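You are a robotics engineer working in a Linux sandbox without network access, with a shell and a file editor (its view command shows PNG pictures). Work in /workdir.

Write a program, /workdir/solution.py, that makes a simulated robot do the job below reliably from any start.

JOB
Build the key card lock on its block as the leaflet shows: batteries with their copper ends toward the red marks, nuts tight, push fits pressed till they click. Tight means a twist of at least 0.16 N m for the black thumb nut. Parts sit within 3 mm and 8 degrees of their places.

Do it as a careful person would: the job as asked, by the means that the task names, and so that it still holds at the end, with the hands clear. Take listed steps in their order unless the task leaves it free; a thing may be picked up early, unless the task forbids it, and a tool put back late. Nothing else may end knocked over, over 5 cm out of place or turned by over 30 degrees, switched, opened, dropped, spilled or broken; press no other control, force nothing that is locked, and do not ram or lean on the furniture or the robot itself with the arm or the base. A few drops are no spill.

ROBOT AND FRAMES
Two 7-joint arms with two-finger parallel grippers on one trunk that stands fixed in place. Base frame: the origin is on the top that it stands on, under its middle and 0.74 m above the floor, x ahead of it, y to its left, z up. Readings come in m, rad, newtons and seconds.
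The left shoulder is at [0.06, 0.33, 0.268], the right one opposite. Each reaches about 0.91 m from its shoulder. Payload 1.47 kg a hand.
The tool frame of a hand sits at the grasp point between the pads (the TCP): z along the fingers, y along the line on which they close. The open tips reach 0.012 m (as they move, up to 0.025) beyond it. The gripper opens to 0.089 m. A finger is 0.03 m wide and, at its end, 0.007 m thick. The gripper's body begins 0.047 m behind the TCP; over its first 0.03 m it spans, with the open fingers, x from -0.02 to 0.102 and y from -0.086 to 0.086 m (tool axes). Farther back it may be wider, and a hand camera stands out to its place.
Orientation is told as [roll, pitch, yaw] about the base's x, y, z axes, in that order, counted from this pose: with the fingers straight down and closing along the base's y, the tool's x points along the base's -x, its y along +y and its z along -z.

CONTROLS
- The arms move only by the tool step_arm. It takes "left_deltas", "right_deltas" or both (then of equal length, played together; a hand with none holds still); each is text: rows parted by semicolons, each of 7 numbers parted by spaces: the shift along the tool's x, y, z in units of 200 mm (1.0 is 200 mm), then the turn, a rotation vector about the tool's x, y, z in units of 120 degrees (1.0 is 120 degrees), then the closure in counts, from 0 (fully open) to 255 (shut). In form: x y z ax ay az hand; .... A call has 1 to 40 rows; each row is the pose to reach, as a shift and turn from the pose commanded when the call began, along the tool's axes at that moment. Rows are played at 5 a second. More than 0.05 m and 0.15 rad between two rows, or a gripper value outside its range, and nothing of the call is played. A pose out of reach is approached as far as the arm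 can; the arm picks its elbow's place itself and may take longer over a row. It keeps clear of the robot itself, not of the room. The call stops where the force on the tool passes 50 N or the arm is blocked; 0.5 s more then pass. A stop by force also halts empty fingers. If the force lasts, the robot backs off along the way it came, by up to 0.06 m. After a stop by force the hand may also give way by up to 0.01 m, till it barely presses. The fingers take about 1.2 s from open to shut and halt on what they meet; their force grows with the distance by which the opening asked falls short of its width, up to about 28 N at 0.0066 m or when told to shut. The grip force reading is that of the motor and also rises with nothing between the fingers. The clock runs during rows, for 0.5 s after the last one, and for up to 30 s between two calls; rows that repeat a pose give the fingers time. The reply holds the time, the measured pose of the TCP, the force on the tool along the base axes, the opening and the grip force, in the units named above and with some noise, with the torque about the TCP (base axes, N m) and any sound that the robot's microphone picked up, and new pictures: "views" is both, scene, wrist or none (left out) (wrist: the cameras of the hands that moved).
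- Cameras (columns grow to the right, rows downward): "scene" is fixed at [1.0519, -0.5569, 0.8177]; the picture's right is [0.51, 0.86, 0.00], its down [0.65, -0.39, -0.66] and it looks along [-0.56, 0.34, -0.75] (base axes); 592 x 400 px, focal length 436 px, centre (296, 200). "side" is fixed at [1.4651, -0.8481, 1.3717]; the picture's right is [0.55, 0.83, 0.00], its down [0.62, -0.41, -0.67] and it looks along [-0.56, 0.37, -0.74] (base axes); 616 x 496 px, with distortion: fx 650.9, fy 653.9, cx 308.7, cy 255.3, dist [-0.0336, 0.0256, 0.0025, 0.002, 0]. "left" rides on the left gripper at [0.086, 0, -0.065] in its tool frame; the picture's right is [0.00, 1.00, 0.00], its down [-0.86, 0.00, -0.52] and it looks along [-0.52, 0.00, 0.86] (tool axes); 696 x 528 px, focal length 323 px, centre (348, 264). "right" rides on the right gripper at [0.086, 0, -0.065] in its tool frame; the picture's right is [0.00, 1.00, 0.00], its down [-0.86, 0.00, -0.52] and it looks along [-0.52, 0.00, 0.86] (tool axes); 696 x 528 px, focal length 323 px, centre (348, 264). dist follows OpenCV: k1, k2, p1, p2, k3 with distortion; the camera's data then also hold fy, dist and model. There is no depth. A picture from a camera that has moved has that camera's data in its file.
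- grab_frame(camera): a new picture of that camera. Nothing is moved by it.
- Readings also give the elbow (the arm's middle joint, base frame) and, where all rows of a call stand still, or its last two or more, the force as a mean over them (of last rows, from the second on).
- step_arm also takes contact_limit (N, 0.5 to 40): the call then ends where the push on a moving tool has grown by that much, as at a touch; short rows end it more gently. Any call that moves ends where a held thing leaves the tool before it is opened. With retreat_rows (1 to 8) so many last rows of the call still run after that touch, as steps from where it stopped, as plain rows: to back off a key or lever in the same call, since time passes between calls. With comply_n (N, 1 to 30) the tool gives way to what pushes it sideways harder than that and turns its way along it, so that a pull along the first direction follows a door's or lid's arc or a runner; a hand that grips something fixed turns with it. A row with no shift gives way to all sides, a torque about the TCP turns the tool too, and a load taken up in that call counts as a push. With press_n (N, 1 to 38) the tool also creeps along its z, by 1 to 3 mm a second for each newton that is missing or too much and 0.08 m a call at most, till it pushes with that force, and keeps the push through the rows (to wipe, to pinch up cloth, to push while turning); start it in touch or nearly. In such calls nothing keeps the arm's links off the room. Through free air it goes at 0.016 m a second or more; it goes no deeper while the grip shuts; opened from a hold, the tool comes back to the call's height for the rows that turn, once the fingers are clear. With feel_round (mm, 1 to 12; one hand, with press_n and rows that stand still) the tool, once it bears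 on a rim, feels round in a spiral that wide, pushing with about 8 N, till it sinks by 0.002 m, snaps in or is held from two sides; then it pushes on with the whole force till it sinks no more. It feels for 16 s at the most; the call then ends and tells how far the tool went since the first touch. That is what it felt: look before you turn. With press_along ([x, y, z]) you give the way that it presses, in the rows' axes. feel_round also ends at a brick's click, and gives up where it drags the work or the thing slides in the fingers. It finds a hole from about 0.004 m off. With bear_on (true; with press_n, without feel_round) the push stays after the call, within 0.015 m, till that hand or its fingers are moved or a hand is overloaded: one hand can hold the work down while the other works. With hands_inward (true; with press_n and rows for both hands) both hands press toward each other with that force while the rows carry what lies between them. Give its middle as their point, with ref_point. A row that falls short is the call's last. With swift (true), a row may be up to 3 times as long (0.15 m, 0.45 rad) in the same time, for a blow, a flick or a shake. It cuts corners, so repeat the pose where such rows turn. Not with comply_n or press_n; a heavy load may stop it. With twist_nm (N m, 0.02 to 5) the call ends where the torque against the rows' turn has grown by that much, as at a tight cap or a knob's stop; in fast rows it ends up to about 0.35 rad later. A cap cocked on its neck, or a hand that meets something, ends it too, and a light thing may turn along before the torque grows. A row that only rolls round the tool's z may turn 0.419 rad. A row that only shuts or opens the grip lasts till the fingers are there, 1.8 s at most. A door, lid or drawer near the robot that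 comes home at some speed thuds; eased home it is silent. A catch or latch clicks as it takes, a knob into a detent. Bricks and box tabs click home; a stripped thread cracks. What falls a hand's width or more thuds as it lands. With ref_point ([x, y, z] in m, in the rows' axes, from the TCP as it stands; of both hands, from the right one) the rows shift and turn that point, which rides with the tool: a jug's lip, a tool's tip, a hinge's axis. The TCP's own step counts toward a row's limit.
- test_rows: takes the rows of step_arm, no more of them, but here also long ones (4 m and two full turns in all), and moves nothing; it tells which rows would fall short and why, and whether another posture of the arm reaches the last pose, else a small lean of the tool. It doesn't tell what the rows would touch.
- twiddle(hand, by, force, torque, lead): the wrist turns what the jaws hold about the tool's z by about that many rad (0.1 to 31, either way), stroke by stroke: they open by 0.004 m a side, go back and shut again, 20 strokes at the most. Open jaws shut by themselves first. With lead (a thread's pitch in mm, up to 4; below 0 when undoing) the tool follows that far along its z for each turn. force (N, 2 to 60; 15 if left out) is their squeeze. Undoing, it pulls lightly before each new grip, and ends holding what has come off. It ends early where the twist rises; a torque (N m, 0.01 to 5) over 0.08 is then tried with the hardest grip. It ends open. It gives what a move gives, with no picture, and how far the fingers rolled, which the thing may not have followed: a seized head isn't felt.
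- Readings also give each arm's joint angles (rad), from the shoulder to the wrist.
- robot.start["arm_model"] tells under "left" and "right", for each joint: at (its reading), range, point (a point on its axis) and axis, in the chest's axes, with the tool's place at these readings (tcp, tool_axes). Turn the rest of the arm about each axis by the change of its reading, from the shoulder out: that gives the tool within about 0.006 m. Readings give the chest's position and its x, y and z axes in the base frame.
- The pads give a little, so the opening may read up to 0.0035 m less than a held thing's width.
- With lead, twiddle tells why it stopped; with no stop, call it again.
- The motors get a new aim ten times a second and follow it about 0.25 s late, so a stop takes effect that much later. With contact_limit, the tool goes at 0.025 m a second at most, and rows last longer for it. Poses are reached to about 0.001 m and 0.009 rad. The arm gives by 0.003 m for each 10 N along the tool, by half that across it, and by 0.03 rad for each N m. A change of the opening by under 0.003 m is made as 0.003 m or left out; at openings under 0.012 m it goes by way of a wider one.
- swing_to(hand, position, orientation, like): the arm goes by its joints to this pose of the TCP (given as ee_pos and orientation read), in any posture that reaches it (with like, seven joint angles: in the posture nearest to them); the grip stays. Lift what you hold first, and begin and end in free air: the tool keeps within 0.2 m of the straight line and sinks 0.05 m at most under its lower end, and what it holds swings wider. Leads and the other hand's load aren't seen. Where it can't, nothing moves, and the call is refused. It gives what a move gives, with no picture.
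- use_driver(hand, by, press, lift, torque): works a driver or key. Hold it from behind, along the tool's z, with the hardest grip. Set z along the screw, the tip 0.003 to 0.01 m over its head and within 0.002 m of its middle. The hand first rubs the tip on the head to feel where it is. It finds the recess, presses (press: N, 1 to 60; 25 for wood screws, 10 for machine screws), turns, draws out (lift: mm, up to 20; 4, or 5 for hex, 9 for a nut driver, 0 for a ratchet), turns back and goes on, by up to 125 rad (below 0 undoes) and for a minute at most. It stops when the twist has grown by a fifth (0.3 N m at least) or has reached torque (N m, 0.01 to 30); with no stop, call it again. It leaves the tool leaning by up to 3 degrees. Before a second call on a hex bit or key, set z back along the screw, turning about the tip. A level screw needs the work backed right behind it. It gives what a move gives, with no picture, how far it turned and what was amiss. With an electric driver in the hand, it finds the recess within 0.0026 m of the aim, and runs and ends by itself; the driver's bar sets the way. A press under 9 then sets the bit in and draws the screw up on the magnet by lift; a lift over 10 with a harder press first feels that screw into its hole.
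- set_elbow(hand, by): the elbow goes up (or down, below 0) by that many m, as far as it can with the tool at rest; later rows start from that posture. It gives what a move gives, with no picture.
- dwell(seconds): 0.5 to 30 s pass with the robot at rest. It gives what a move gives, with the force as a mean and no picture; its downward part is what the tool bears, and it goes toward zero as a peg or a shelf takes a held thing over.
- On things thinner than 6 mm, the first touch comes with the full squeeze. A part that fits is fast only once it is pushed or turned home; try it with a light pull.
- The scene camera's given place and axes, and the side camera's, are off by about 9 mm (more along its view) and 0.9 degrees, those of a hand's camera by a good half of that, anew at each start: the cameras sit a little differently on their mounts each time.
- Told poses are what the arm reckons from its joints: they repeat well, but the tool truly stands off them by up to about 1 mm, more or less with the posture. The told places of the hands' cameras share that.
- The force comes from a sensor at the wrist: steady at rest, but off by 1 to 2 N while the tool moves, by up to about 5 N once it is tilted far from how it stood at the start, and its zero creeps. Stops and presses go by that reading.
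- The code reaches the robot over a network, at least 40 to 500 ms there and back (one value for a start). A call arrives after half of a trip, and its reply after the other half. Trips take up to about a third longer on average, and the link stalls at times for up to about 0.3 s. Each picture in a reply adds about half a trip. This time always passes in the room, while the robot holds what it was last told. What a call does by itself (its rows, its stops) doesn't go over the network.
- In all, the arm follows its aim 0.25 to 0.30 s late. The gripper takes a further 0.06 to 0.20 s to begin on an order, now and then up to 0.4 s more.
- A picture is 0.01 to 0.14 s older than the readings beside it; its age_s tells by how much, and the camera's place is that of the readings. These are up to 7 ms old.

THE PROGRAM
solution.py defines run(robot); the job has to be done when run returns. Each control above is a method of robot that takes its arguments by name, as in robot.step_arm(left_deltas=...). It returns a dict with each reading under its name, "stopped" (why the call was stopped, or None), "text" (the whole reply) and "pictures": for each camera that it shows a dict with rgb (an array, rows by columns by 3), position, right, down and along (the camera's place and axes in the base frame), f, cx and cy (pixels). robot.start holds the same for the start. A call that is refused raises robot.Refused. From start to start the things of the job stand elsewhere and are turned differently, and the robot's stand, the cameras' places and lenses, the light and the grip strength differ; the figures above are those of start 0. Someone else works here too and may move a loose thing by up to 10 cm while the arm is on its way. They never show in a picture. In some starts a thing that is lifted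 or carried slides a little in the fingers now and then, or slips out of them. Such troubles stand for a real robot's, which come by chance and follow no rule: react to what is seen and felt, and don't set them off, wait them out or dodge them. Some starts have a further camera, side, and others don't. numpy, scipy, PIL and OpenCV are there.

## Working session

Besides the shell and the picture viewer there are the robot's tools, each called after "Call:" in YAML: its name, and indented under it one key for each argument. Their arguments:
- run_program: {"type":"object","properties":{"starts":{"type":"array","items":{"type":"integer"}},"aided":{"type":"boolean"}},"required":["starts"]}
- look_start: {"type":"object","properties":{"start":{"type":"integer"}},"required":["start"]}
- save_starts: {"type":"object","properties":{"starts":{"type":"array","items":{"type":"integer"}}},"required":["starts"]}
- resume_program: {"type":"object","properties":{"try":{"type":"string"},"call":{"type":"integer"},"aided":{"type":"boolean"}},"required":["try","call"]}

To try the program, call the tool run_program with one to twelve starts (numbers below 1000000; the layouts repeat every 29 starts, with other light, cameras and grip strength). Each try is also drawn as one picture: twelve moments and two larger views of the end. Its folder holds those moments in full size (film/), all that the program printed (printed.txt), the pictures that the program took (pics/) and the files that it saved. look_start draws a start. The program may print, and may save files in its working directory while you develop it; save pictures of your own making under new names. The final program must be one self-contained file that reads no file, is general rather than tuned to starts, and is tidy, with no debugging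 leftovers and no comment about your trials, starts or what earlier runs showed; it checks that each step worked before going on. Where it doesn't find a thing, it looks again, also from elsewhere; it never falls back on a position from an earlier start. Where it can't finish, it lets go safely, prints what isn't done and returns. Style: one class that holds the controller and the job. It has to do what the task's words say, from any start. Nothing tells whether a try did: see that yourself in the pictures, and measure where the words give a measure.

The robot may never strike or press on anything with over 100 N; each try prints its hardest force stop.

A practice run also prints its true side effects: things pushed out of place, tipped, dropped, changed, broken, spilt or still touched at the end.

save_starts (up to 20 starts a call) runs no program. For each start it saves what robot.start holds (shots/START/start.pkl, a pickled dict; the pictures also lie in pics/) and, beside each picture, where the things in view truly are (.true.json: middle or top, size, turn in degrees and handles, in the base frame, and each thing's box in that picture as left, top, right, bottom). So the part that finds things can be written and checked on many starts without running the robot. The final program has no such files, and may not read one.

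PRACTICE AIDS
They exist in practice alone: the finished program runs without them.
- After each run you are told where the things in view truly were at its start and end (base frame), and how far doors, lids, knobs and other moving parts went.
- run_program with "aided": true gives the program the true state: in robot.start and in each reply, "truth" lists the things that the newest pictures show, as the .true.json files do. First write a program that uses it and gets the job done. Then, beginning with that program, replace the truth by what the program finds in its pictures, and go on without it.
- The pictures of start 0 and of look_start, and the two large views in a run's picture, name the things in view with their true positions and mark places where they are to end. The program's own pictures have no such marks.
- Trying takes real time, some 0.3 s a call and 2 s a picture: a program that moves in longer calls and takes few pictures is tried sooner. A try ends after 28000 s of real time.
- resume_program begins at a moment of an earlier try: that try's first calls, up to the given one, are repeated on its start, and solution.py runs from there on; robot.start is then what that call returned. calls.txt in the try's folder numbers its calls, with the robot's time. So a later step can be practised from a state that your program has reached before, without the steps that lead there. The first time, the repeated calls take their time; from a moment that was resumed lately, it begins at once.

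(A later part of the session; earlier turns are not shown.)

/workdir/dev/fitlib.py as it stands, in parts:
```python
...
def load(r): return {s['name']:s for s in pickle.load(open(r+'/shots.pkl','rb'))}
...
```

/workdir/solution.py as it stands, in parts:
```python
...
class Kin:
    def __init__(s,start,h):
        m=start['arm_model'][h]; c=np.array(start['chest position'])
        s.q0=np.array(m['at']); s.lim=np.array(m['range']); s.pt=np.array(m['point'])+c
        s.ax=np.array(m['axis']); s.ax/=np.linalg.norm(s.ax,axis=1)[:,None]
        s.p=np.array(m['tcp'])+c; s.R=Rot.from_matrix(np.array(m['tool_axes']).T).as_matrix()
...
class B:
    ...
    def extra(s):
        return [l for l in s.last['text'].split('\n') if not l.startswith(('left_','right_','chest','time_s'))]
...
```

```bash
cd /workdir
cd dev; cat > build.sh <<'E'
cd /workdir/dev; cat s1_geo.py s2_kit.py s3_vision.py s4_arm.py s5_job.py "$@" > ../solution.py; cat s1_geo.py s2_kit.py s3_vision.py s4_arm.py s5_job.py > sol.py; python -c "import ast;ast.parse(open('../solution.py').read())"
E
cat > s1_geo.py <<'E'
"""Builds the key card lock on its test block.

Every thing of the kit is known by its shape, made of boxes and cylinders. The shapes are matched to the
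pictures, first by their colours to find them and then by their edges to measure them. The hand cameras are
calibrated on the block. Lengths are in metres, except in the tables of shapes, which are in millimetres.
"""
from functools import lru_cache
from types import SimpleNamespace

import cv2
import numpy as np
from scipy.spatial.transform import Rotation

MM = 1e-3
DEG = np.pi / 180
DOWN = np.diag([-1.0, 1.0, -1.0])


# ---------------------------------------------------------------- frames

def rot(vector):
    return cv2.Rodrigues(np.asarray(vector, float))[0]


def rotvec(matrix):
    return Rotation.from_matrix(matrix[:3, :3]).as_rotvec()


def pose(xyz=(0, 0, 0), turn=(0, 0, 0)):
    frame = np.eye(4)
    frame[:3, :3] = turn if np.ndim(turn) == 2 else rot(turn)
    frame[:3, 3] = xyz
    return frame


def flat(x, y, z, yaw=0.0):
    return pose((x, y, z), (0, 0, yaw))


def inv(frame):
    return pose(-frame[:3, :3].T @ frame[:3, 3], frame[:3, :3].T)


def apply(frame, points):
    return np.asarray(points, float) @ frame[:3, :3].T + frame[:3, 3]


def raised(frame, by):
    return pose((0, 0, by)) @ frame


def yaw_of(frame):
    return np.arctan2(frame[1, 0], frame[0, 0])


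def tilt_of(frame):
    return np.arccos(min(1.0, frame[2, 2]))


def wrap(angle):
    return (angle + np.pi) % (2 * np.pi) - np.pi


def gap(a, b):
    """Distance and angle between two poses."""
    return np.linalg.norm(a[:3, 3] - b[:3, 3]), np.linalg.norm(rotvec(inv(a) @ b))


def between(a, b, share):
    step = inv(a) @ b
    return a @ pose(step[:3, 3] * share, rotvec(step) * share)


# ---------------------------------------------------------------- shapes

# colour facing up, colour facing sideways, and whether the colour holds in any light (bare steel mirrors the room)
PAINT = {
    'mat': ((132, 140, 122), (90, 95, 80), 1), 'wood': ((105, 62, 35), (40, 25, 15), 1),
    'plate': ((190, 190, 186), (120, 120, 116), 1), 'black': ((30, 29, 28), (12, 12, 11), 1),
    'red': ((215, 65, 35), (120, 30, 15), 1), 'white': ((225, 215, 205), (200, 195, 190), 1),
    'blue': ((60, 130, 195), (35, 85, 135), 1), 'copper': ((115, 55, 15), (80, 45, 12), 1),
    'green': ((10, 140, 65), (5, 60, 25), 1), 'orange': ((225, 135, 45), (135, 65, 12), 1),
    'steel': ((105, 92, 85), (110, 115, 100), 0), 'brass': ((105, 72, 10), (80, 65, 8), 1),
    'bronze': ((95, 72, 42), (72, 62, 32), 1), 'grey': ((55, 52, 52), (16, 16, 15), 1),
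    'pine': ((200, 165, 120), (130, 100, 60), 1), 'hole': ((45, 45, 40), (45, 45, 40), 1),
}
PAINTS = list(PAINT)
FACING_UP, FACING_SIDE, STEADY = (np.array([PAINT[name][k] for name in PAINTS], float) for k in range(3))


def box(x0, x1, y0, y1, z0, z1, paint, weight=1.0):
    """A solid; its weight tells how much its edges count in a fit."""
    low, high = np.sort([[x0, y0, z0], [x1, y1, z1]], axis=0) * MM
    return low, high, -1, PAINTS.index(paint), weight


def cylinder(axis, u, v, radius, start, end, paint, weight=1.0):
    low, high = [u - radius, v - radius], [u + radius, v + radius]
    low.insert(axis, start)
    high.insert(axis, end)
    return np.array(low) * MM, np.array(high) * MM, axis, PAINTS.index(paint), weight


def rim(x0, x1, y, wall, z0, z1, paint, weight=1.0):
    return [box(x0, x0 + wall, -y, y, z0, z1, paint, weight), box(x1 - wall, x1, -y, y, z0, z1, paint, weight),
            box(x0, x1, -y, wall - y, z0, z1, paint, weight), box(x0, x1, y - wall, y, z0, z1, paint, weight)]


def make_shape(solids, spacing=1.2 * MM):
    """A rigid thing, with points spread along the sharp edges of its solids."""
    low, high, axis, paint, weight = (np.array(column) for column in zip(*solids))
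    mid, half, centre = (low + high) / 2, (high - low) / 2, (low.min(0) + high.max(0)) / 2
    counts = np.maximum(2, np.round(2 * half / spacing)).astype(int)
    points, tangents, owner, unit = [np.zeros((0, 3))], [np.zeros((0, 3))], [], np.eye(3)
    for k in np.flatnonzero(weight > 0):
        for a in (range(3) if axis[k] < 0 else [axis[k]]):
            b, c = (a + 1) % 3, (a + 2) % 3
            if axis[k] < 0:
                run = spread(counts[k, a]) * half[k, a] * unit[a]
                lines = [(run + sb * half[k, b] * unit[b] + sc * half[k, c] * unit[c], np.tile(unit[a], (len(run), 1)))
                         for sb in (-1, 1) for sc in (-1, 1)]
            else:
                angle = np.pi * spread(3 * counts[k, b] + 4)
                ring = half[k, b] * (np.cos(angle) * unit[b] + np.sin(angle) * unit[c])
                lines = [(ring + side * half[k, a] * unit[a], np.cos(angle) * unit[c] - np.sin(angle) * unit[b])
                         for side in (-1, 1)]
            for line, tangent in lines:
                points.append(mid[k] + line)
                tangents.append(tangent)
                owner += [k] * len(line)
    return SimpleNamespace(mid=mid, half=half, axis=axis, paint=paint, weight=weight, counts=counts, centre=centre,
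                           low=low.min(0), high=high.max(0), radius=np.linalg.norm(high.max(0) - centre),
                           points=np.vstack(points), tangents=np.vstack(tangents), owner=np.array(owner, int))


def spread(count):
    return ((np.arange(count) + 0.5) / count * 2 - 1)[:, None]


def edge_points(shape, eye):
    """Points on the sharp edges and on the outlines of the cylinders as seen from eye."""
    points, tangents, owner = [shape.points], [shape.tangents], [shape.owner]
    for k in np.flatnonzero((shape.weight > 0) & (shape.axis >= 0)):
        a = shape.axis[k]
        along, count = np.eye(3)[a], shape.counts[k, a]
        out = (eye - shape.mid[k]) * (1 - along)
        ratio = shape.half[k, (a + 1) % 3] / (np.linalg.norm(out) + 1e-9)
        cos = min(1.0, ratio)
        for side in (-1, 1):
            outline = (cos * out + side * np.sqrt(1 - cos * cos) * np.cross(along, out)) * ratio
            points.append(shape.mid[k] + outline + spread(count) * shape.half[k, a] * along)
            tangents.append(np.tile(along, (count, 1)))
            owner.append(np.full(count, k))
    return np.vstack(points), np.vstack(tangents), np.concatenate(owner)


def cast(shape, eye, rays):
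    """Distance, solid and surface normal at which each unit ray from eye first meets the shape."""
    best, which, normal = np.full(len(rays), np.inf), np.zeros(len(rays), int), np.zeros((len(rays), 3))
    for k, axis in enumerate(shape.axis):
        to, half = shape.mid[k] - eye, shape.half[k]
        near = np.flatnonzero(to @ to - np.maximum(rays @ to, 0) ** 2 <= half @ half)
        if not len(near):
            continue
        ray = rays[near] + 1e-12
        enter, leave = (to - np.sign(ray) * half) / ray, (to + np.sign(ray) * half) / ray
        b, c = (axis + 1) % 3, (axis + 2) % 3
        if axis >= 0:
            square, dot = ray[:, b] ** 2 + ray[:, c] ** 2, ray[:, b] * to[b] + ray[:, c] * to[c]
            rest = dot * dot - square * (to[b] ** 2 + to[c] ** 2 - half[b] ** 2)
            root = np.sqrt(np.maximum(rest, 0))
            enter[:, b] = enter[:, c] = np.where(rest > 0, (dot - root) / square, np.inf)
            leave[:, b] = leave[:, c] = (dot + root) / square
        distance, face = enter.max(1), enter.argmax(1)
        hit = (distance < leave.min(1)) & (distance > 0) & (distance < best[near])
        distance, face, ray, near = distance[hit], face[hit], ray[hit], near[hit]
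        facing = -np.eye(3)[face] * np.sign(ray)
        if axis >= 0:
            outward = (ray * distance[:, None] - to) * (1 - np.eye(3)[axis]) / half[b]
            facing = np.where((face == axis)[:, None], facing, outward)
        best[near], which[near], normal[near] = distance, k, facing
    return best, which, normal


def distances(scene, points, beyond=0.08):
    """Signed distance of each point from the nearest thing of a scene, a list of (shape, pose)."""
    least = np.full(len(points), beyond)
    for shape, frame in scene:
        local = apply(inv(frame), points)
        near = np.flatnonzero((np.maximum(shape.low - local, local - shape.high) < beyond).all(1))
        offset = np.abs(local[near, None] - shape.mid)
        out = offset - shape.half
        for k in np.flatnonzero(shape.axis >= 0):
            b, c = (shape.axis[k] + 1) % 3, (shape.axis[k] + 2) % 3
            out[:, k, b], out[:, k, c] = np.hypot(offset[:, k, b], offset[:, k, c]) - shape.half[k, b], -1
        signed = np.linalg.norm(np.maximum(out, 0), axis=2) + np.minimum(out.max(2), 0)
        least[near] = np.minimum(least[near], signed.min(1))
    return least


E
cat > s2_kit.py <<'E'
# ---------------------------------------------------------------- the kit and the gripper

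MAT_TOP = 0.008
BOTH = (-1, 1)

BLOCK = make_shape([
    box(-179.5, 179.5, -47.5, 47.5, 0, 40.3, 'wood', 0.3), box(-157.5, 157.5, -24.9, 24.9, 40.3, 44, 'plate', 0.6),
    *rim(-140, -14.5, 23.3, 3.4, 44, 47.5, 'plate', 0.5), *rim(16, 27.8, 15.35, 2.8, 44, 50.6, 'black', 2),
    *rim(46, 68, 19, 2.7, 44, 48.5, 'plate'), cylinder(2, 99, 0, 16.3, 44, 47.3, 'plate'),
    *[cylinder(2, -2.1, 16 * side, 2.7, 44, 50.4, 'brass') for side in BOTH],
    *[cylinder(2, 78.5, 7.2 * side, 1.9, 44, 55, 'plate') for side in BOTH],
    *[cylinder(2, x, 0, 4.45, 44, 71, 'plate') for x in (-149.4, 39)],
    *[cylinder(2, x, 0, 2.45, 71, 85, 'steel') for x in (-149.4, 39)], cylinder(2, 138, 0, 3, 44, 83, 'steel')])

SHAPES = {
    'holder': make_shape([
        box(-59.3, 59.3, -19.5, 19.5, 0, 3.7, 'black'), box(-2.25, 2.25, -19.5, 19.5, 0, 15.3, 'black'),
        box(-59.3, 59.3, -0.9, 0.9, 0, 10, 'black'), box(54.8, 59.3, -19.5, 19.5, 15.5, 15.8, 'red'),
        *[box(54.8 * end, 59.3 * end, -19.5, 19.5, 0, 15.5, 'black') for end in BOTH],
        *[box(x0, x1, 17.5 * side, 19.5 * side, 0, 10.4, 'black') for side in BOTH
          for x0, x1 in ((-59.3, -40.8), (-16.4, 16.4), (40.8, 59.3))],
        *[box(x - dx, x + dx, 9.05 * side - dy, 9.05 * side + dy, 3.7, top, paint) for side in BOTH
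          for x in (-16.25, 40.9) for dx, dy, top, paint in ((7.85, 4.3, 3.75, 'red'), (4, 1, 3.8, 'white'),
                                                             (1, 4, 3.8, 'white'))],
        *[box(x - 3.5, x + 3.5, 8.05 * side, 10.05 * side, 3.7, 3.8, 'white') for side in BOTH
          for x in (-43.35, 13.75)]]),
    'battery': make_shape([
        cylinder(0, 0, 7, 6.9, -24.8, 10.1, 'blue'), cylinder(0, 0, 7, 6.9, 10.1, 22.5, 'copper'),
        cylinder(0, 0, 7, 6.7, 22.5, 23.1, 'blue', 0.3), cylinder(0, 0, 7, 2.5, 23.1, 25, 'steel', 0)]),
    'reader': make_shape([
        box(-18, 18, -21, 21, 8.4, 10, 'green'), box(-15, 5, -11, 11, 10, 20.7, 'steel'),
        box(8.5, 13.5, -12, 12, 2, 8.4, 'black', 0),
        *[box(x - 2.5, x + 2.5, 14 * side, 18 * side, 10, 11.2, 'black') for side in BOTH for x in (-10.5, -1.5)]]),
    'motor': make_shape([
        box(-7.9, 7.9, -16, 16, 0, 3.2, 'orange'), box(-7.95, 7.95, -16, -4.1, 3.2, 17.6, 'orange'),
        box(-7, 7, -4.1, 14.5, 3.2, 15.2, 'steel', 0.2)]),
    'follower': make_shape([
        cylinder(2, 0, 0, 12.7, 0, 13, 'brass'), box(-23.9, -11.5, -3.85, 3.85, 5, 13, 'brass', 2),
        box(-4.2, 4.2, -4.2, 4.2, 13, 13.02, 'hole', 0.5)]),
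    'spindle': make_shape([box(-4, 4, -4, 4, 0, 50.3, 'steel'), cylinder(2, 0, 0, 8.4, 22.5, 26, 'steel')]),
    'cover': make_shape([
        box(-162, 162, -29, 29, 0, 34, 'bronze'), box(-80, 10, -22, 22, 34, 34.4, 'black'),
        cylinder(2, -35, 0, 5.8, 34, 34.45, 'white'), box(-73.1, -70.9, -9, 9, 34, 34.45, 'green'),
        *[cylinder(2, x, 0, radius, 34, 34.02, 'black') for x, radius in ((-149.3, 3.4), (39, 3.4), (99, 6.5),
                                                                          (138, 3.9))]]),
    'nut': make_shape([cylinder(2, 0, 0, 11.15, 0, 11.5, 'grey'), cylinder(2, 0, 0, 9.3, 11.5, 14, 'grey')]),
    'turn': make_shape([cylinder(2, 0, 0, 12.8, 0, 9.3, 'steel'), box(-12.5, 12.5, -3.35, 3.35, 9.3, 23, 'steel')]),
    'lever': make_shape([cylinder(2, 0, 0, 11.9, 0, 19, 'steel'), cylinder(2, 0, 0, 10, 19, 42.4, 'steel'),
                         cylinder(1, 0, 33, 9, -107.3, 0, 'steel')]),
}

# the wooden rests on which some parts lie ready, in the frames of these parts
RESTS = {
    'battery': make_shape([box(14.5 * end, 23 * end, 7.5 * side, 11 * side, 0, 3, 'pine', 0)
                           for end in BOTH for side in BOTH]),
    'reader': make_shape([box(-15, -10, -17, 17, 0, 8.4, 'pine', 0)]),
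    'spindle': make_shape([box(-10.7, 10.7, -10.7, 10.7, 0, 18, 'pine')]),
    'lever': make_shape([box(-15, 15, -99, -87, 0, 24, 'pine', 0)]),
}

FULL_OPENING = 0.0888
CAMERA = pose((0.086, 0, -0.065), np.array([[0, -0.855, -0.518], [1, 0, 0], [0, -0.518, 0.855]]))
CAMERA_LEAN = 31.2 * DEG


def tip_reach(opening):
    """How far the fingertips, which swing on links, stand beyond the tool's point at this opening."""
    return np.sqrt(0.055 ** 2 - (opening / 2 - 0.009) ** 2) - 0.0296


@lru_cache(maxsize=None)
def gripper_shape(opening_mm):
    y, tip = opening_mm / 2, tip_reach(opening_mm * MM) / MM
    solids = [box(-29, 30, -53, 53, -150, -45, 'white'), box(72, 108, -16, 16, -97, -62, 'black')]
    for s in BOTH:
        solids += [box(-15, 15, s * y, s * (y + 7), tip - 38, tip, 'black'),
                   box(-9, 9, s * (y + 7), s * (y + 12.5), tip - 40, tip - 9, 'black'),
                   box(-15, 15, s * y, s * (y + 22), tip - 70, tip - 36, 'black'),
                   box(-9, 9, s * y, s * (y + 50), tip - 80, tip - 54, 'black')]
    return make_shape(solids, 5 * MM)


E
cat > s3_vision.py <<'E'
# ---------------------------------------------------------------- pictures

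def make_view(picture, correction=np.eye(4), hides=()):
    """A picture with the pose of its camera; hides lists the things that ride in front of that camera."""
    axes = Rotation.from_matrix(np.array([picture['right'], picture['down'], picture['along']]).T).as_matrix()
    rgb, f, centre = picture['rgb'], picture['f'], np.array([picture['cx'], picture['cy']]) - 0.5
    if picture.get('dist') is not None:
        lens = np.array([[f, 0, centre[0]], [0, picture.get('fy', f), centre[1]], [0, 0, 1]])
        plain = np.array([[f, 0, centre[0]], [0, f, centre[1]], [0, 0, 1]])
        rgb = cv2.undistort(rgb, lens, np.array(picture['dist'], float), None, plain)
    told = pose(picture['position'], axes)
    return SimpleNamespace(rgb=rgb.astype(np.float32), f=f, centre=centre, told=told, camera=told @ correction,
                           hides=list(hides))


def project(view, points, camera=None):
    local = apply(inv(view.camera if camera is None else camera), points)
    return local[..., :2] / np.maximum(local[..., 2:], 1e-3) * view.f + view.centre


def rays_of(view, pixels):
    local = np.c_[(pixels - view.centre) / view.f, np.ones(len(pixels))]
    return local @ view.camera[:3, :3].T / np.linalg.norm(local, axis=1)[:, None]


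def in_picture(view, pixels, margin=3):
    return ((pixels > margin) & (pixels < np.array(view.rgb.shape[1::-1]) - 1 - margin)).all(-1)


def sample(image, pixels, outside=0.0):
    """Values of an image at an array of pixels of shape (n, ..., 2)."""
    grid = pixels.reshape(len(pixels), -1, 2).astype(np.float32)
    parts = [cv2.remap(image, grid[k:k + 30000], None, cv2.INTER_LINEAR, borderValue=(outside,) * 4)
             for k in range(0, len(grid), 30000)]
    return np.concatenate(parts).reshape(pixels.shape[:-1] + image.shape[2:])


def trace(view, pixels, scene):
    """What a scene should show at these pixels: depth, paint, colour and the index of the thing (-1: the mat)."""
    eye, rays = view.camera[:3, 3], rays_of(view, pixels)
    depth, paint = np.full(len(rays), np.inf), np.zeros(len(rays), int)
    up, owner = np.ones(len(rays)), np.full(len(rays), -1)
    for index, (shape, frame) in enumerate(scene):
        to = apply(frame, shape.centre) - eye
        near = np.flatnonzero(to @ to - np.maximum(rays @ to, 0) ** 2 <= shape.radius ** 2)
        if len(near):
            distance, which, normal = cast(shape, apply(inv(frame), eye), rays[near] @ frame[:3, :3])
            hit = distance < depth[near]
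            near = near[hit]
            depth[near], paint[near], owner[near] = distance[hit], shape.paint[which[hit]], index
            up[near] = np.clip(normal[hit] @ frame[2, :3], 0, 1)
    return depth, paint, FACING_UP[paint] * up[:, None] + FACING_SIDE[paint] * (1 - up[:, None]), owner


def visible_edges(view, shape, frame, others, most=900):
    """The edge points of a shape that the view should show clearly, with the change of colour across them."""
    eye, scene = view.camera[:3, 3], [(shape, frame), *others, *view.hides]
    local, tangent, owner = edge_points(shape, apply(inv(frame), eye))
    world = apply(frame, local)
    pixel, depth = project(view, world), np.linalg.norm(world - eye, axis=1)
    keep = np.flatnonzero(in_picture(view, pixel))
    keep = keep[::len(keep) // (5 * most) + 1]
    keep = keep[trace(view, pixel[keep], scene)[0] > depth[keep] - 0.3 * MM]
    run = project(view, world[keep] + tangent[keep] @ frame[:3, :3].T * MM) - pixel[keep]
    length = np.linalg.norm(run, axis=1) + 1e-9
    normal = run[:, ::-1] * (1, -1) / length[:, None]
    probes = pixel[keep, None] + normal[:, None] * np.array([-2.2, -0.7, 0.7, 2.2])[:, None]
    _, paint, colour, seen = trace(view, probes.reshape(-1, 2), scene)
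    paint, colour, seen = paint.reshape(-1, 4), colour.reshape(-1, 4, 3), seen.reshape(-1, 4)
    change = colour[:, 2] - colour[:, 1]
    contrast = np.linalg.norm(change, axis=1)
    clutter = np.linalg.norm(colour[:, [0, 3]] - colour[:, [1, 2]], axis=2).max(1)
    good = (contrast > 14) & (clutter < 0.6 * contrast + 25) & (seen[:, 1:3] == 0).any(1)
    keep, contrast = keep[good], contrast[good]
    facing = np.minimum(1, length[good] * depth[keep] / view.f / MM)
    return SimpleNamespace(
        view=view, points=local[keep], pixel=pixel[keep], normal=normal[good], contrast=contrast,
        hue=change[good] / contrast[:, None], signed=(STEADY[paint[good, 1:3]].min(1) > 0) | (contrast > 90),
        weight=shape.weight[owner[keep]] * facing * np.clip(contrast / 80, 0.4, 1))


def edge_strength(edges, slope):
    """How strongly colour slopes of shape (point, ..., 3) resemble the changes that the edges should show."""
    toward = np.einsum('n...c,nc->n...', slope, edges.hue)
    signed = edges.signed.reshape((-1,) + (1,) * (toward.ndim - 1))
    return np.where(signed, np.maximum(toward, 0), np.linalg.norm(slope, axis=-1))


def match_edges(edges, within):
    """Moves each edge point across its edge to the best edge of the picture within about so many pixels."""
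    reach = np.ceil(max(3, 2 * within))
    across, offsets = np.arange(-reach - 1, reach + 1.1, 0.5), np.arange(-reach, reach + 0.1, 0.5)
    line = edges.pixel[:, None] + edges.normal[:, None] * across[:, None]
    run = edges.normal[:, None, ::-1] * (1, -1)
    profile = sum(sample(edges.view.rgb, line + run * side) for side in (-1, 0, 1)) / 3
    strength = edge_strength(edges, (profile[:, 4:] + profile[:, 3:-1] - profile[:, 1:-3] - profile[:, :-4]) / 2)
    inner = strength[:, 1:-1]
    crest = (inner >= strength[:, :-2]) & (inner > strength[:, 2:])
    merit = crest * np.sqrt(inner) * np.exp(-0.5 * (offsets[1:-1] / within) ** 2)
    best, rows = merit.argmax(1) + 1, np.arange(len(merit))
    left, top, right = (strength[rows, best + k] for k in (-1, 0, 1))
    offset = offsets[best] + np.clip(0.25 * (right - left) / np.maximum(2 * top - left - right, 1e-6), -0.5, 0.5)
    edges.found = edges.pixel + edges.normal * offset[:, None]
    edges.trust = (merit.max(1) > 0) * np.clip((top - 7) / np.minimum(0.25 * edges.contrast + 3, 30), 0, 1)
    return edges


def misses(edges, frame, camera=None):
    return ((project(edges.view, apply(frame, edges.points), camera) - edges.found) * edges.normal).sum(-1)


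def robust_step(residuals, weights, sigmas, start, scale):
    """One Gauss-Newton step of a fit that shrugs off outliers; sigmas hold the unknowns near zero."""
    base = residuals(start)
    slopes = np.array([(residuals(start + 1e-5 * unit) - base) / 1e-5 for unit in np.eye(len(start))]).T
    step, prior = np.zeros(len(start)), 1 / np.asarray(sigmas) ** 2
    for _ in range(5):
        weighted = slopes.T * weights / (1 + ((base + slopes @ step) / scale) ** 2)
        step = -np.linalg.solve(weighted @ slopes + np.diag(prior), weighted @ base + prior * start)
    return start + step


ON_TABLE = (0.02, 0.02, 0, 0, 0, 0.5)
FREE = (0.01, 0.01, 0.01, 0.1, 0.1, 0.1)


def fit(views, shape, frame, others=(), sigmas=ON_TABLE, about=None, windows=(4, 2.5, 1.5, 1)):
    """Fits a shape's pose to the edges in the views.

    sigmas tell how far it may shift along and turn about the axes of the frame about (its own, if none is given).
    The result holds the pose, the share of its edges that were found, and the matched edges."""
    about, sigmas = frame if about is None else about, np.array(sigmas, float)
    free = np.flatnonzero(sigmas)

    def moved(values):
        twist = np.zeros(6)
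        twist[free] = values
        return about @ pose(twist[:3], twist[3:]) @ inv(about) @ frame

    def residuals(values):
        at = moved(values)
        return np.concatenate([misses(edges, at) for edges in matched])

    values, matched = np.zeros(len(free)), []
    for within in windows:
        matched = [visible_edges(view, shape, moved(values), others) for view in views]
        matched = [match_edges(edges, within) for edges in matched if len(edges.points) > 12]
        if not matched:
            return SimpleNamespace(frame=frame, share=0.0, matched=[])
        weights = np.concatenate([edges.weight * edges.trust for edges in matched])
        values = robust_step(residuals, weights, sigmas[free], values, 0.6 * within)
    share = weights @ np.exp(-0.5 * residuals(values) ** 2) / sum(edges.weight.sum() for edges in matched)
    return SimpleNamespace(frame=moved(values), share=share, matched=matched)


def seek(view, shape, frame, others, span, turn):
    """The pose within span and turn of frame, level with it, at which the shape's edges lie best in the view."""
    edges = visible_edges(view, shape, frame, others, most=250)
    if len(edges.points) < 12:
        return frame
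    pixel_size = np.linalg.norm(apply(frame, shape.centre) - view.camera[:3, 3]) / view.f
    step = max(1.5 * pixel_size, span / 12)
    blur = max(1.0, 0.6 * step / pixel_size)
    soft = cv2.GaussianBlur(view.rgb, (0, 0), blur)
    slopes = [cv2.Sobel(soft, -1, 1 - k, k, scale=blur / 4) for k in (0, 1)]
    shifts = np.arange(-np.ceil(span / step), np.ceil(span / step) + 1) * step
    shifts = np.stack(np.meshgrid(shifts, shifts, [0]), -1).reshape(-1, 3)
    turns = np.ceil(turn * shape.radius / (1.5 * step))
    full = np.minimum(0.3 * edges.contrast + 5, 35)[:, None]
    best, best_score = frame, -1
    for angle in np.linspace(-turn, turn, int(2 * turns + 1)):
        turned = frame @ pose(shape.centre, (0, 0, angle)) @ pose(-shape.centre)
        pixels = project(view, apply(turned, edges.points)[:, None] + shifts)
        slope = sum(sample(slopes[k], pixels) * edges.normal[:, k, None, None] for k in (0, 1))
        score = edges.weight @ np.tanh(edge_strength(edges, slope) / full)
        if score.max() > best_score:
            best, best_score = pose(shifts[score.argmax()]) @ turned, score.max()
    return best


def calibrate(matched, frame):
    """The camera's offset on its hand and the block's pose that explain the block's edges in several views."""
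    def unpack(values):
        return pose(values[:3], values[3:6]), frame @ flat(values[6], values[7], 0, values[8])

    def residuals(values):
        correction, block = unpack(values)
        return np.concatenate([misses(edges, block, pose(shift) @ edges.view.told @ correction)
                               for edges, shift in zip(matched, values[9:].reshape(-1, 3))])

    sigmas = [0.005] * 3 + [0.01] * 3 + [0.05, 0.05, 0.2] + [0.15 * MM] * 3 * len(matched)
    weights = np.concatenate([0.2 * edges.weight * edges.trust for edges in matched])
    values = np.zeros(len(sigmas))
    for scale in (10, 3, 1, 0.6):
        values = robust_step(residuals, weights, sigmas, values, scale)
    return unpack(values)


E
cat > s4_arm.py <<'E'
# ---------------------------------------------------------------- the arms

STRETCHED = 0.40


def make_arm(start, hand):
    model, chest = start['arm_model'][hand], pose(start['chest position'], np.array(start['chest axes']).T)
    axes = np.array(model['axis']) @ chest[:3, :3].T
    tool = pose(model['tcp'], Rotation.from_matrix(np.array(model['tool_axes']).T).as_matrix())
    return SimpleNamespace(at=np.array(model['at']), limits=np.array(model['range']), tool=chest @ tool,
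                           points=apply(chest, model['point']), axes=axes / np.linalg.norm(axes, axis=1)[:, None])


def forward(arm, joints):
    """The tool's pose, and the point and axis of each joint."""
    turn, shift, points, axes = np.eye(3), np.zeros(3), [], []
    for point, axis, change in zip(arm.points, arm.axes, joints - arm.at):
        points.append(turn @ point + shift)
        axes.append(turn @ axis)
        turn = turn @ rot(axis * change)
        shift = points[-1] - turn @ point
    return pose(shift, turn) @ arm.tool, np.array(points), np.array(axes)


def posture(arm, tool):
    """Joint angles for this pose of the tool with the elbow straight up, or None if it is out of reach."""
    out = tool[:3, 3] - 0.247 * tool[:3, 2] - arm.points[0]
    joints = np.array([np.arctan2(out[1], out[0]) * arm.axes[0, 2], 0.3, 0, 1.7, 0, 1.1, 0])
    here, _, axes = forward(arm, joints)
    joints[6] = np.arctan2(np.cross(here[:3, 0], tool[:3, 0]) @ axes[6], here[:3, 0] @ tool[:3, 0])
    for _ in range(25):
        here, points, axes = forward(arm, joints)
        error = np.r_[tool[:3, 3] - here[:3, 3], 0.3 * rotvec(tool @ inv(here))]
        if np.linalg.norm(error) < 0.1 * MM:
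            joints[6] = wrap(joints[6])
            return joints
        slopes = np.vstack([np.cross(axes, here[:3, 3] - points).T, 0.3 * axes.T]) * (1, 1, 0, 1, 1, 1, 1)
        step = slopes.T @ np.linalg.solve(slopes @ slopes.T + 1e-5 * np.eye(6), error)
        joints = joints + step * min(1.0, 0.5 / np.abs(step).max())
        joints[3] = max(joints[3], STRETCHED + 0.05)
    return None


def strain(arm, joints):
    """How awkward a posture is: 0 if it is easy, infinite if a joint is at its end."""
    if joints is None:
        return np.inf
    room = np.minimum(joints - arm.limits[:, 0], arm.limits[:, 1] - joints).min()
    if room < 0.12:
        return np.inf
    return max(0.0, 0.45 / (joints[3] - STRETCHED) - 0.7) + max(0.0, 0.5 - room)


def link_points(arm, joints):
    """Points along the middle of the arm's links; the links are about 0.05 thick round them."""
    tool, points, _ = forward(arm, joints)
    chain = [*points[[1, 3, 5, 6]], apply(tool, (0, 0, -0.16))]
    return np.vstack([np.linspace(a, b, 10) for a, b in zip(chain, chain[1:])])


E
touch s5_job.py; sh build.sh; python - <<'E'
from sol import *
import pickle,time
np.set_printoptions(suppress=True,linewidth=160,precision=3)
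S={s['name']:s for s in pickle.load(open('../runs/006_start0/shots.pkl','rb'))}
B0=flat(0.590,-0.09,0.008,10*DEG)
for names in (['b2_90_31','b1_180_31','b2_270_31','b1_340_31'],['b1_90_31','b2_180_31','b1_270_31','b2_340_31','b2_180_0'],['b1_90_31','b2_180_31','b2_180_0']):
    t=time.time(); M=[]
    for n in names:
        v=make_view(S[n]['pic'],hides=[(gripper_shape(89),pose(*S[n]['pose']))])
        f=seek(v,BLOCK,B0,[],0.02,4*DEG); r=fit([v],BLOCK,f,sigmas=FREE,windows=(6,4,2.5,1.5,1)); print(n,r.frame[:3,3]*1e3,yaw_of(r.frame)/DEG,round(r.share,2),len(r.matched[0].points)); M+=r.matched
    c,b=calibrate(M,B0); print(c[:3,3]*1e3,rotvec(c)*100,b[:3,3]*1e3,yaw_of(b)/DEG,time.time()-t)
d=pickle.load(open('../shots/0/start.pkl','rb')); arm=make_arm(d,'right'); t=time.time()
for lean in(0,15,25,35,45,55):
    T=flat(0.83,-0.09,0.035,188*DEG)@pose(turn=DOWN)@pose(turn=(0,lean*DEG,0)); q=posture(arm,T); print(lean,q,strain(arm,q))
print(time.time()-t)
E
```

```text
b2_90_31 [582.8   -98.609   2.402] 8.405174808206732 0.76 1364
b1_180_31 [582.852 -95.419   2.898] 8.447837981086776 0.88 1428
b2_270_31 [579.357 -96.025   2.545] 8.51857562118064 0.72 1369
b1_340_31 [579.011 -98.264   2.557] 8.397069239037483 0.91 1213
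[ 0.769  3.253 -3.851] [-0.495  0.346  0.403] [581.153 -97.255   8.   ] 8.32889671500395 2.313384532928467
b1_90_31 [583.004 -98.443   2.781] 8.481513690011791 0.76 1422
b2_180_31 [582.426 -95.62    2.772] 8.454169453842473 0.9 960
b1_270_31 [579.501 -95.883   2.206] 8.47378712534968 0.73 1457
b2_340_31 [579.031 -98.281   3.073] 8.405975221179471 0.89 1889
b2_180_0 [584.679 -95.786   4.194] 8.542328747654116 0.94 736
[ 0.762  3.143 -3.965] [-0.439  0.308  0.448] [581.07  -97.334   8.   ] 8.316379622741175 2.528648853302002
b1_90_31 [583.004 -98.443   2.781] 8.481513690011791 0.76 1422
b2_180_31 [582.426 -95.62    2.772] 8.454169453842473 0.9 960
b2_180_0 [584.679 -95.786   4.194] 8.542328747654116 0.94 736
[ 1.543  3.121 -3.942] [-0.426  0.039  0.856] [581.028 -97.548   8.   ] 8.05618853106882 1.2654781341552734
0 None inf
15 None inf
25 [ 0.316  1.239  0.     0.803 -0.119  0.673  0.254] 0.41778529816122867
35 [ 0.304  1.129  0.     1.101 -0.302  0.321  0.423] 0.0
45 [ 0.253  1.122  0.     1.173 -0.894  0.103  0.972] 0.0
55 [ 0.236  1.155  0.     1.052 -1.854  0.082  1.91 ] 0.0
0.017431020736694336
```

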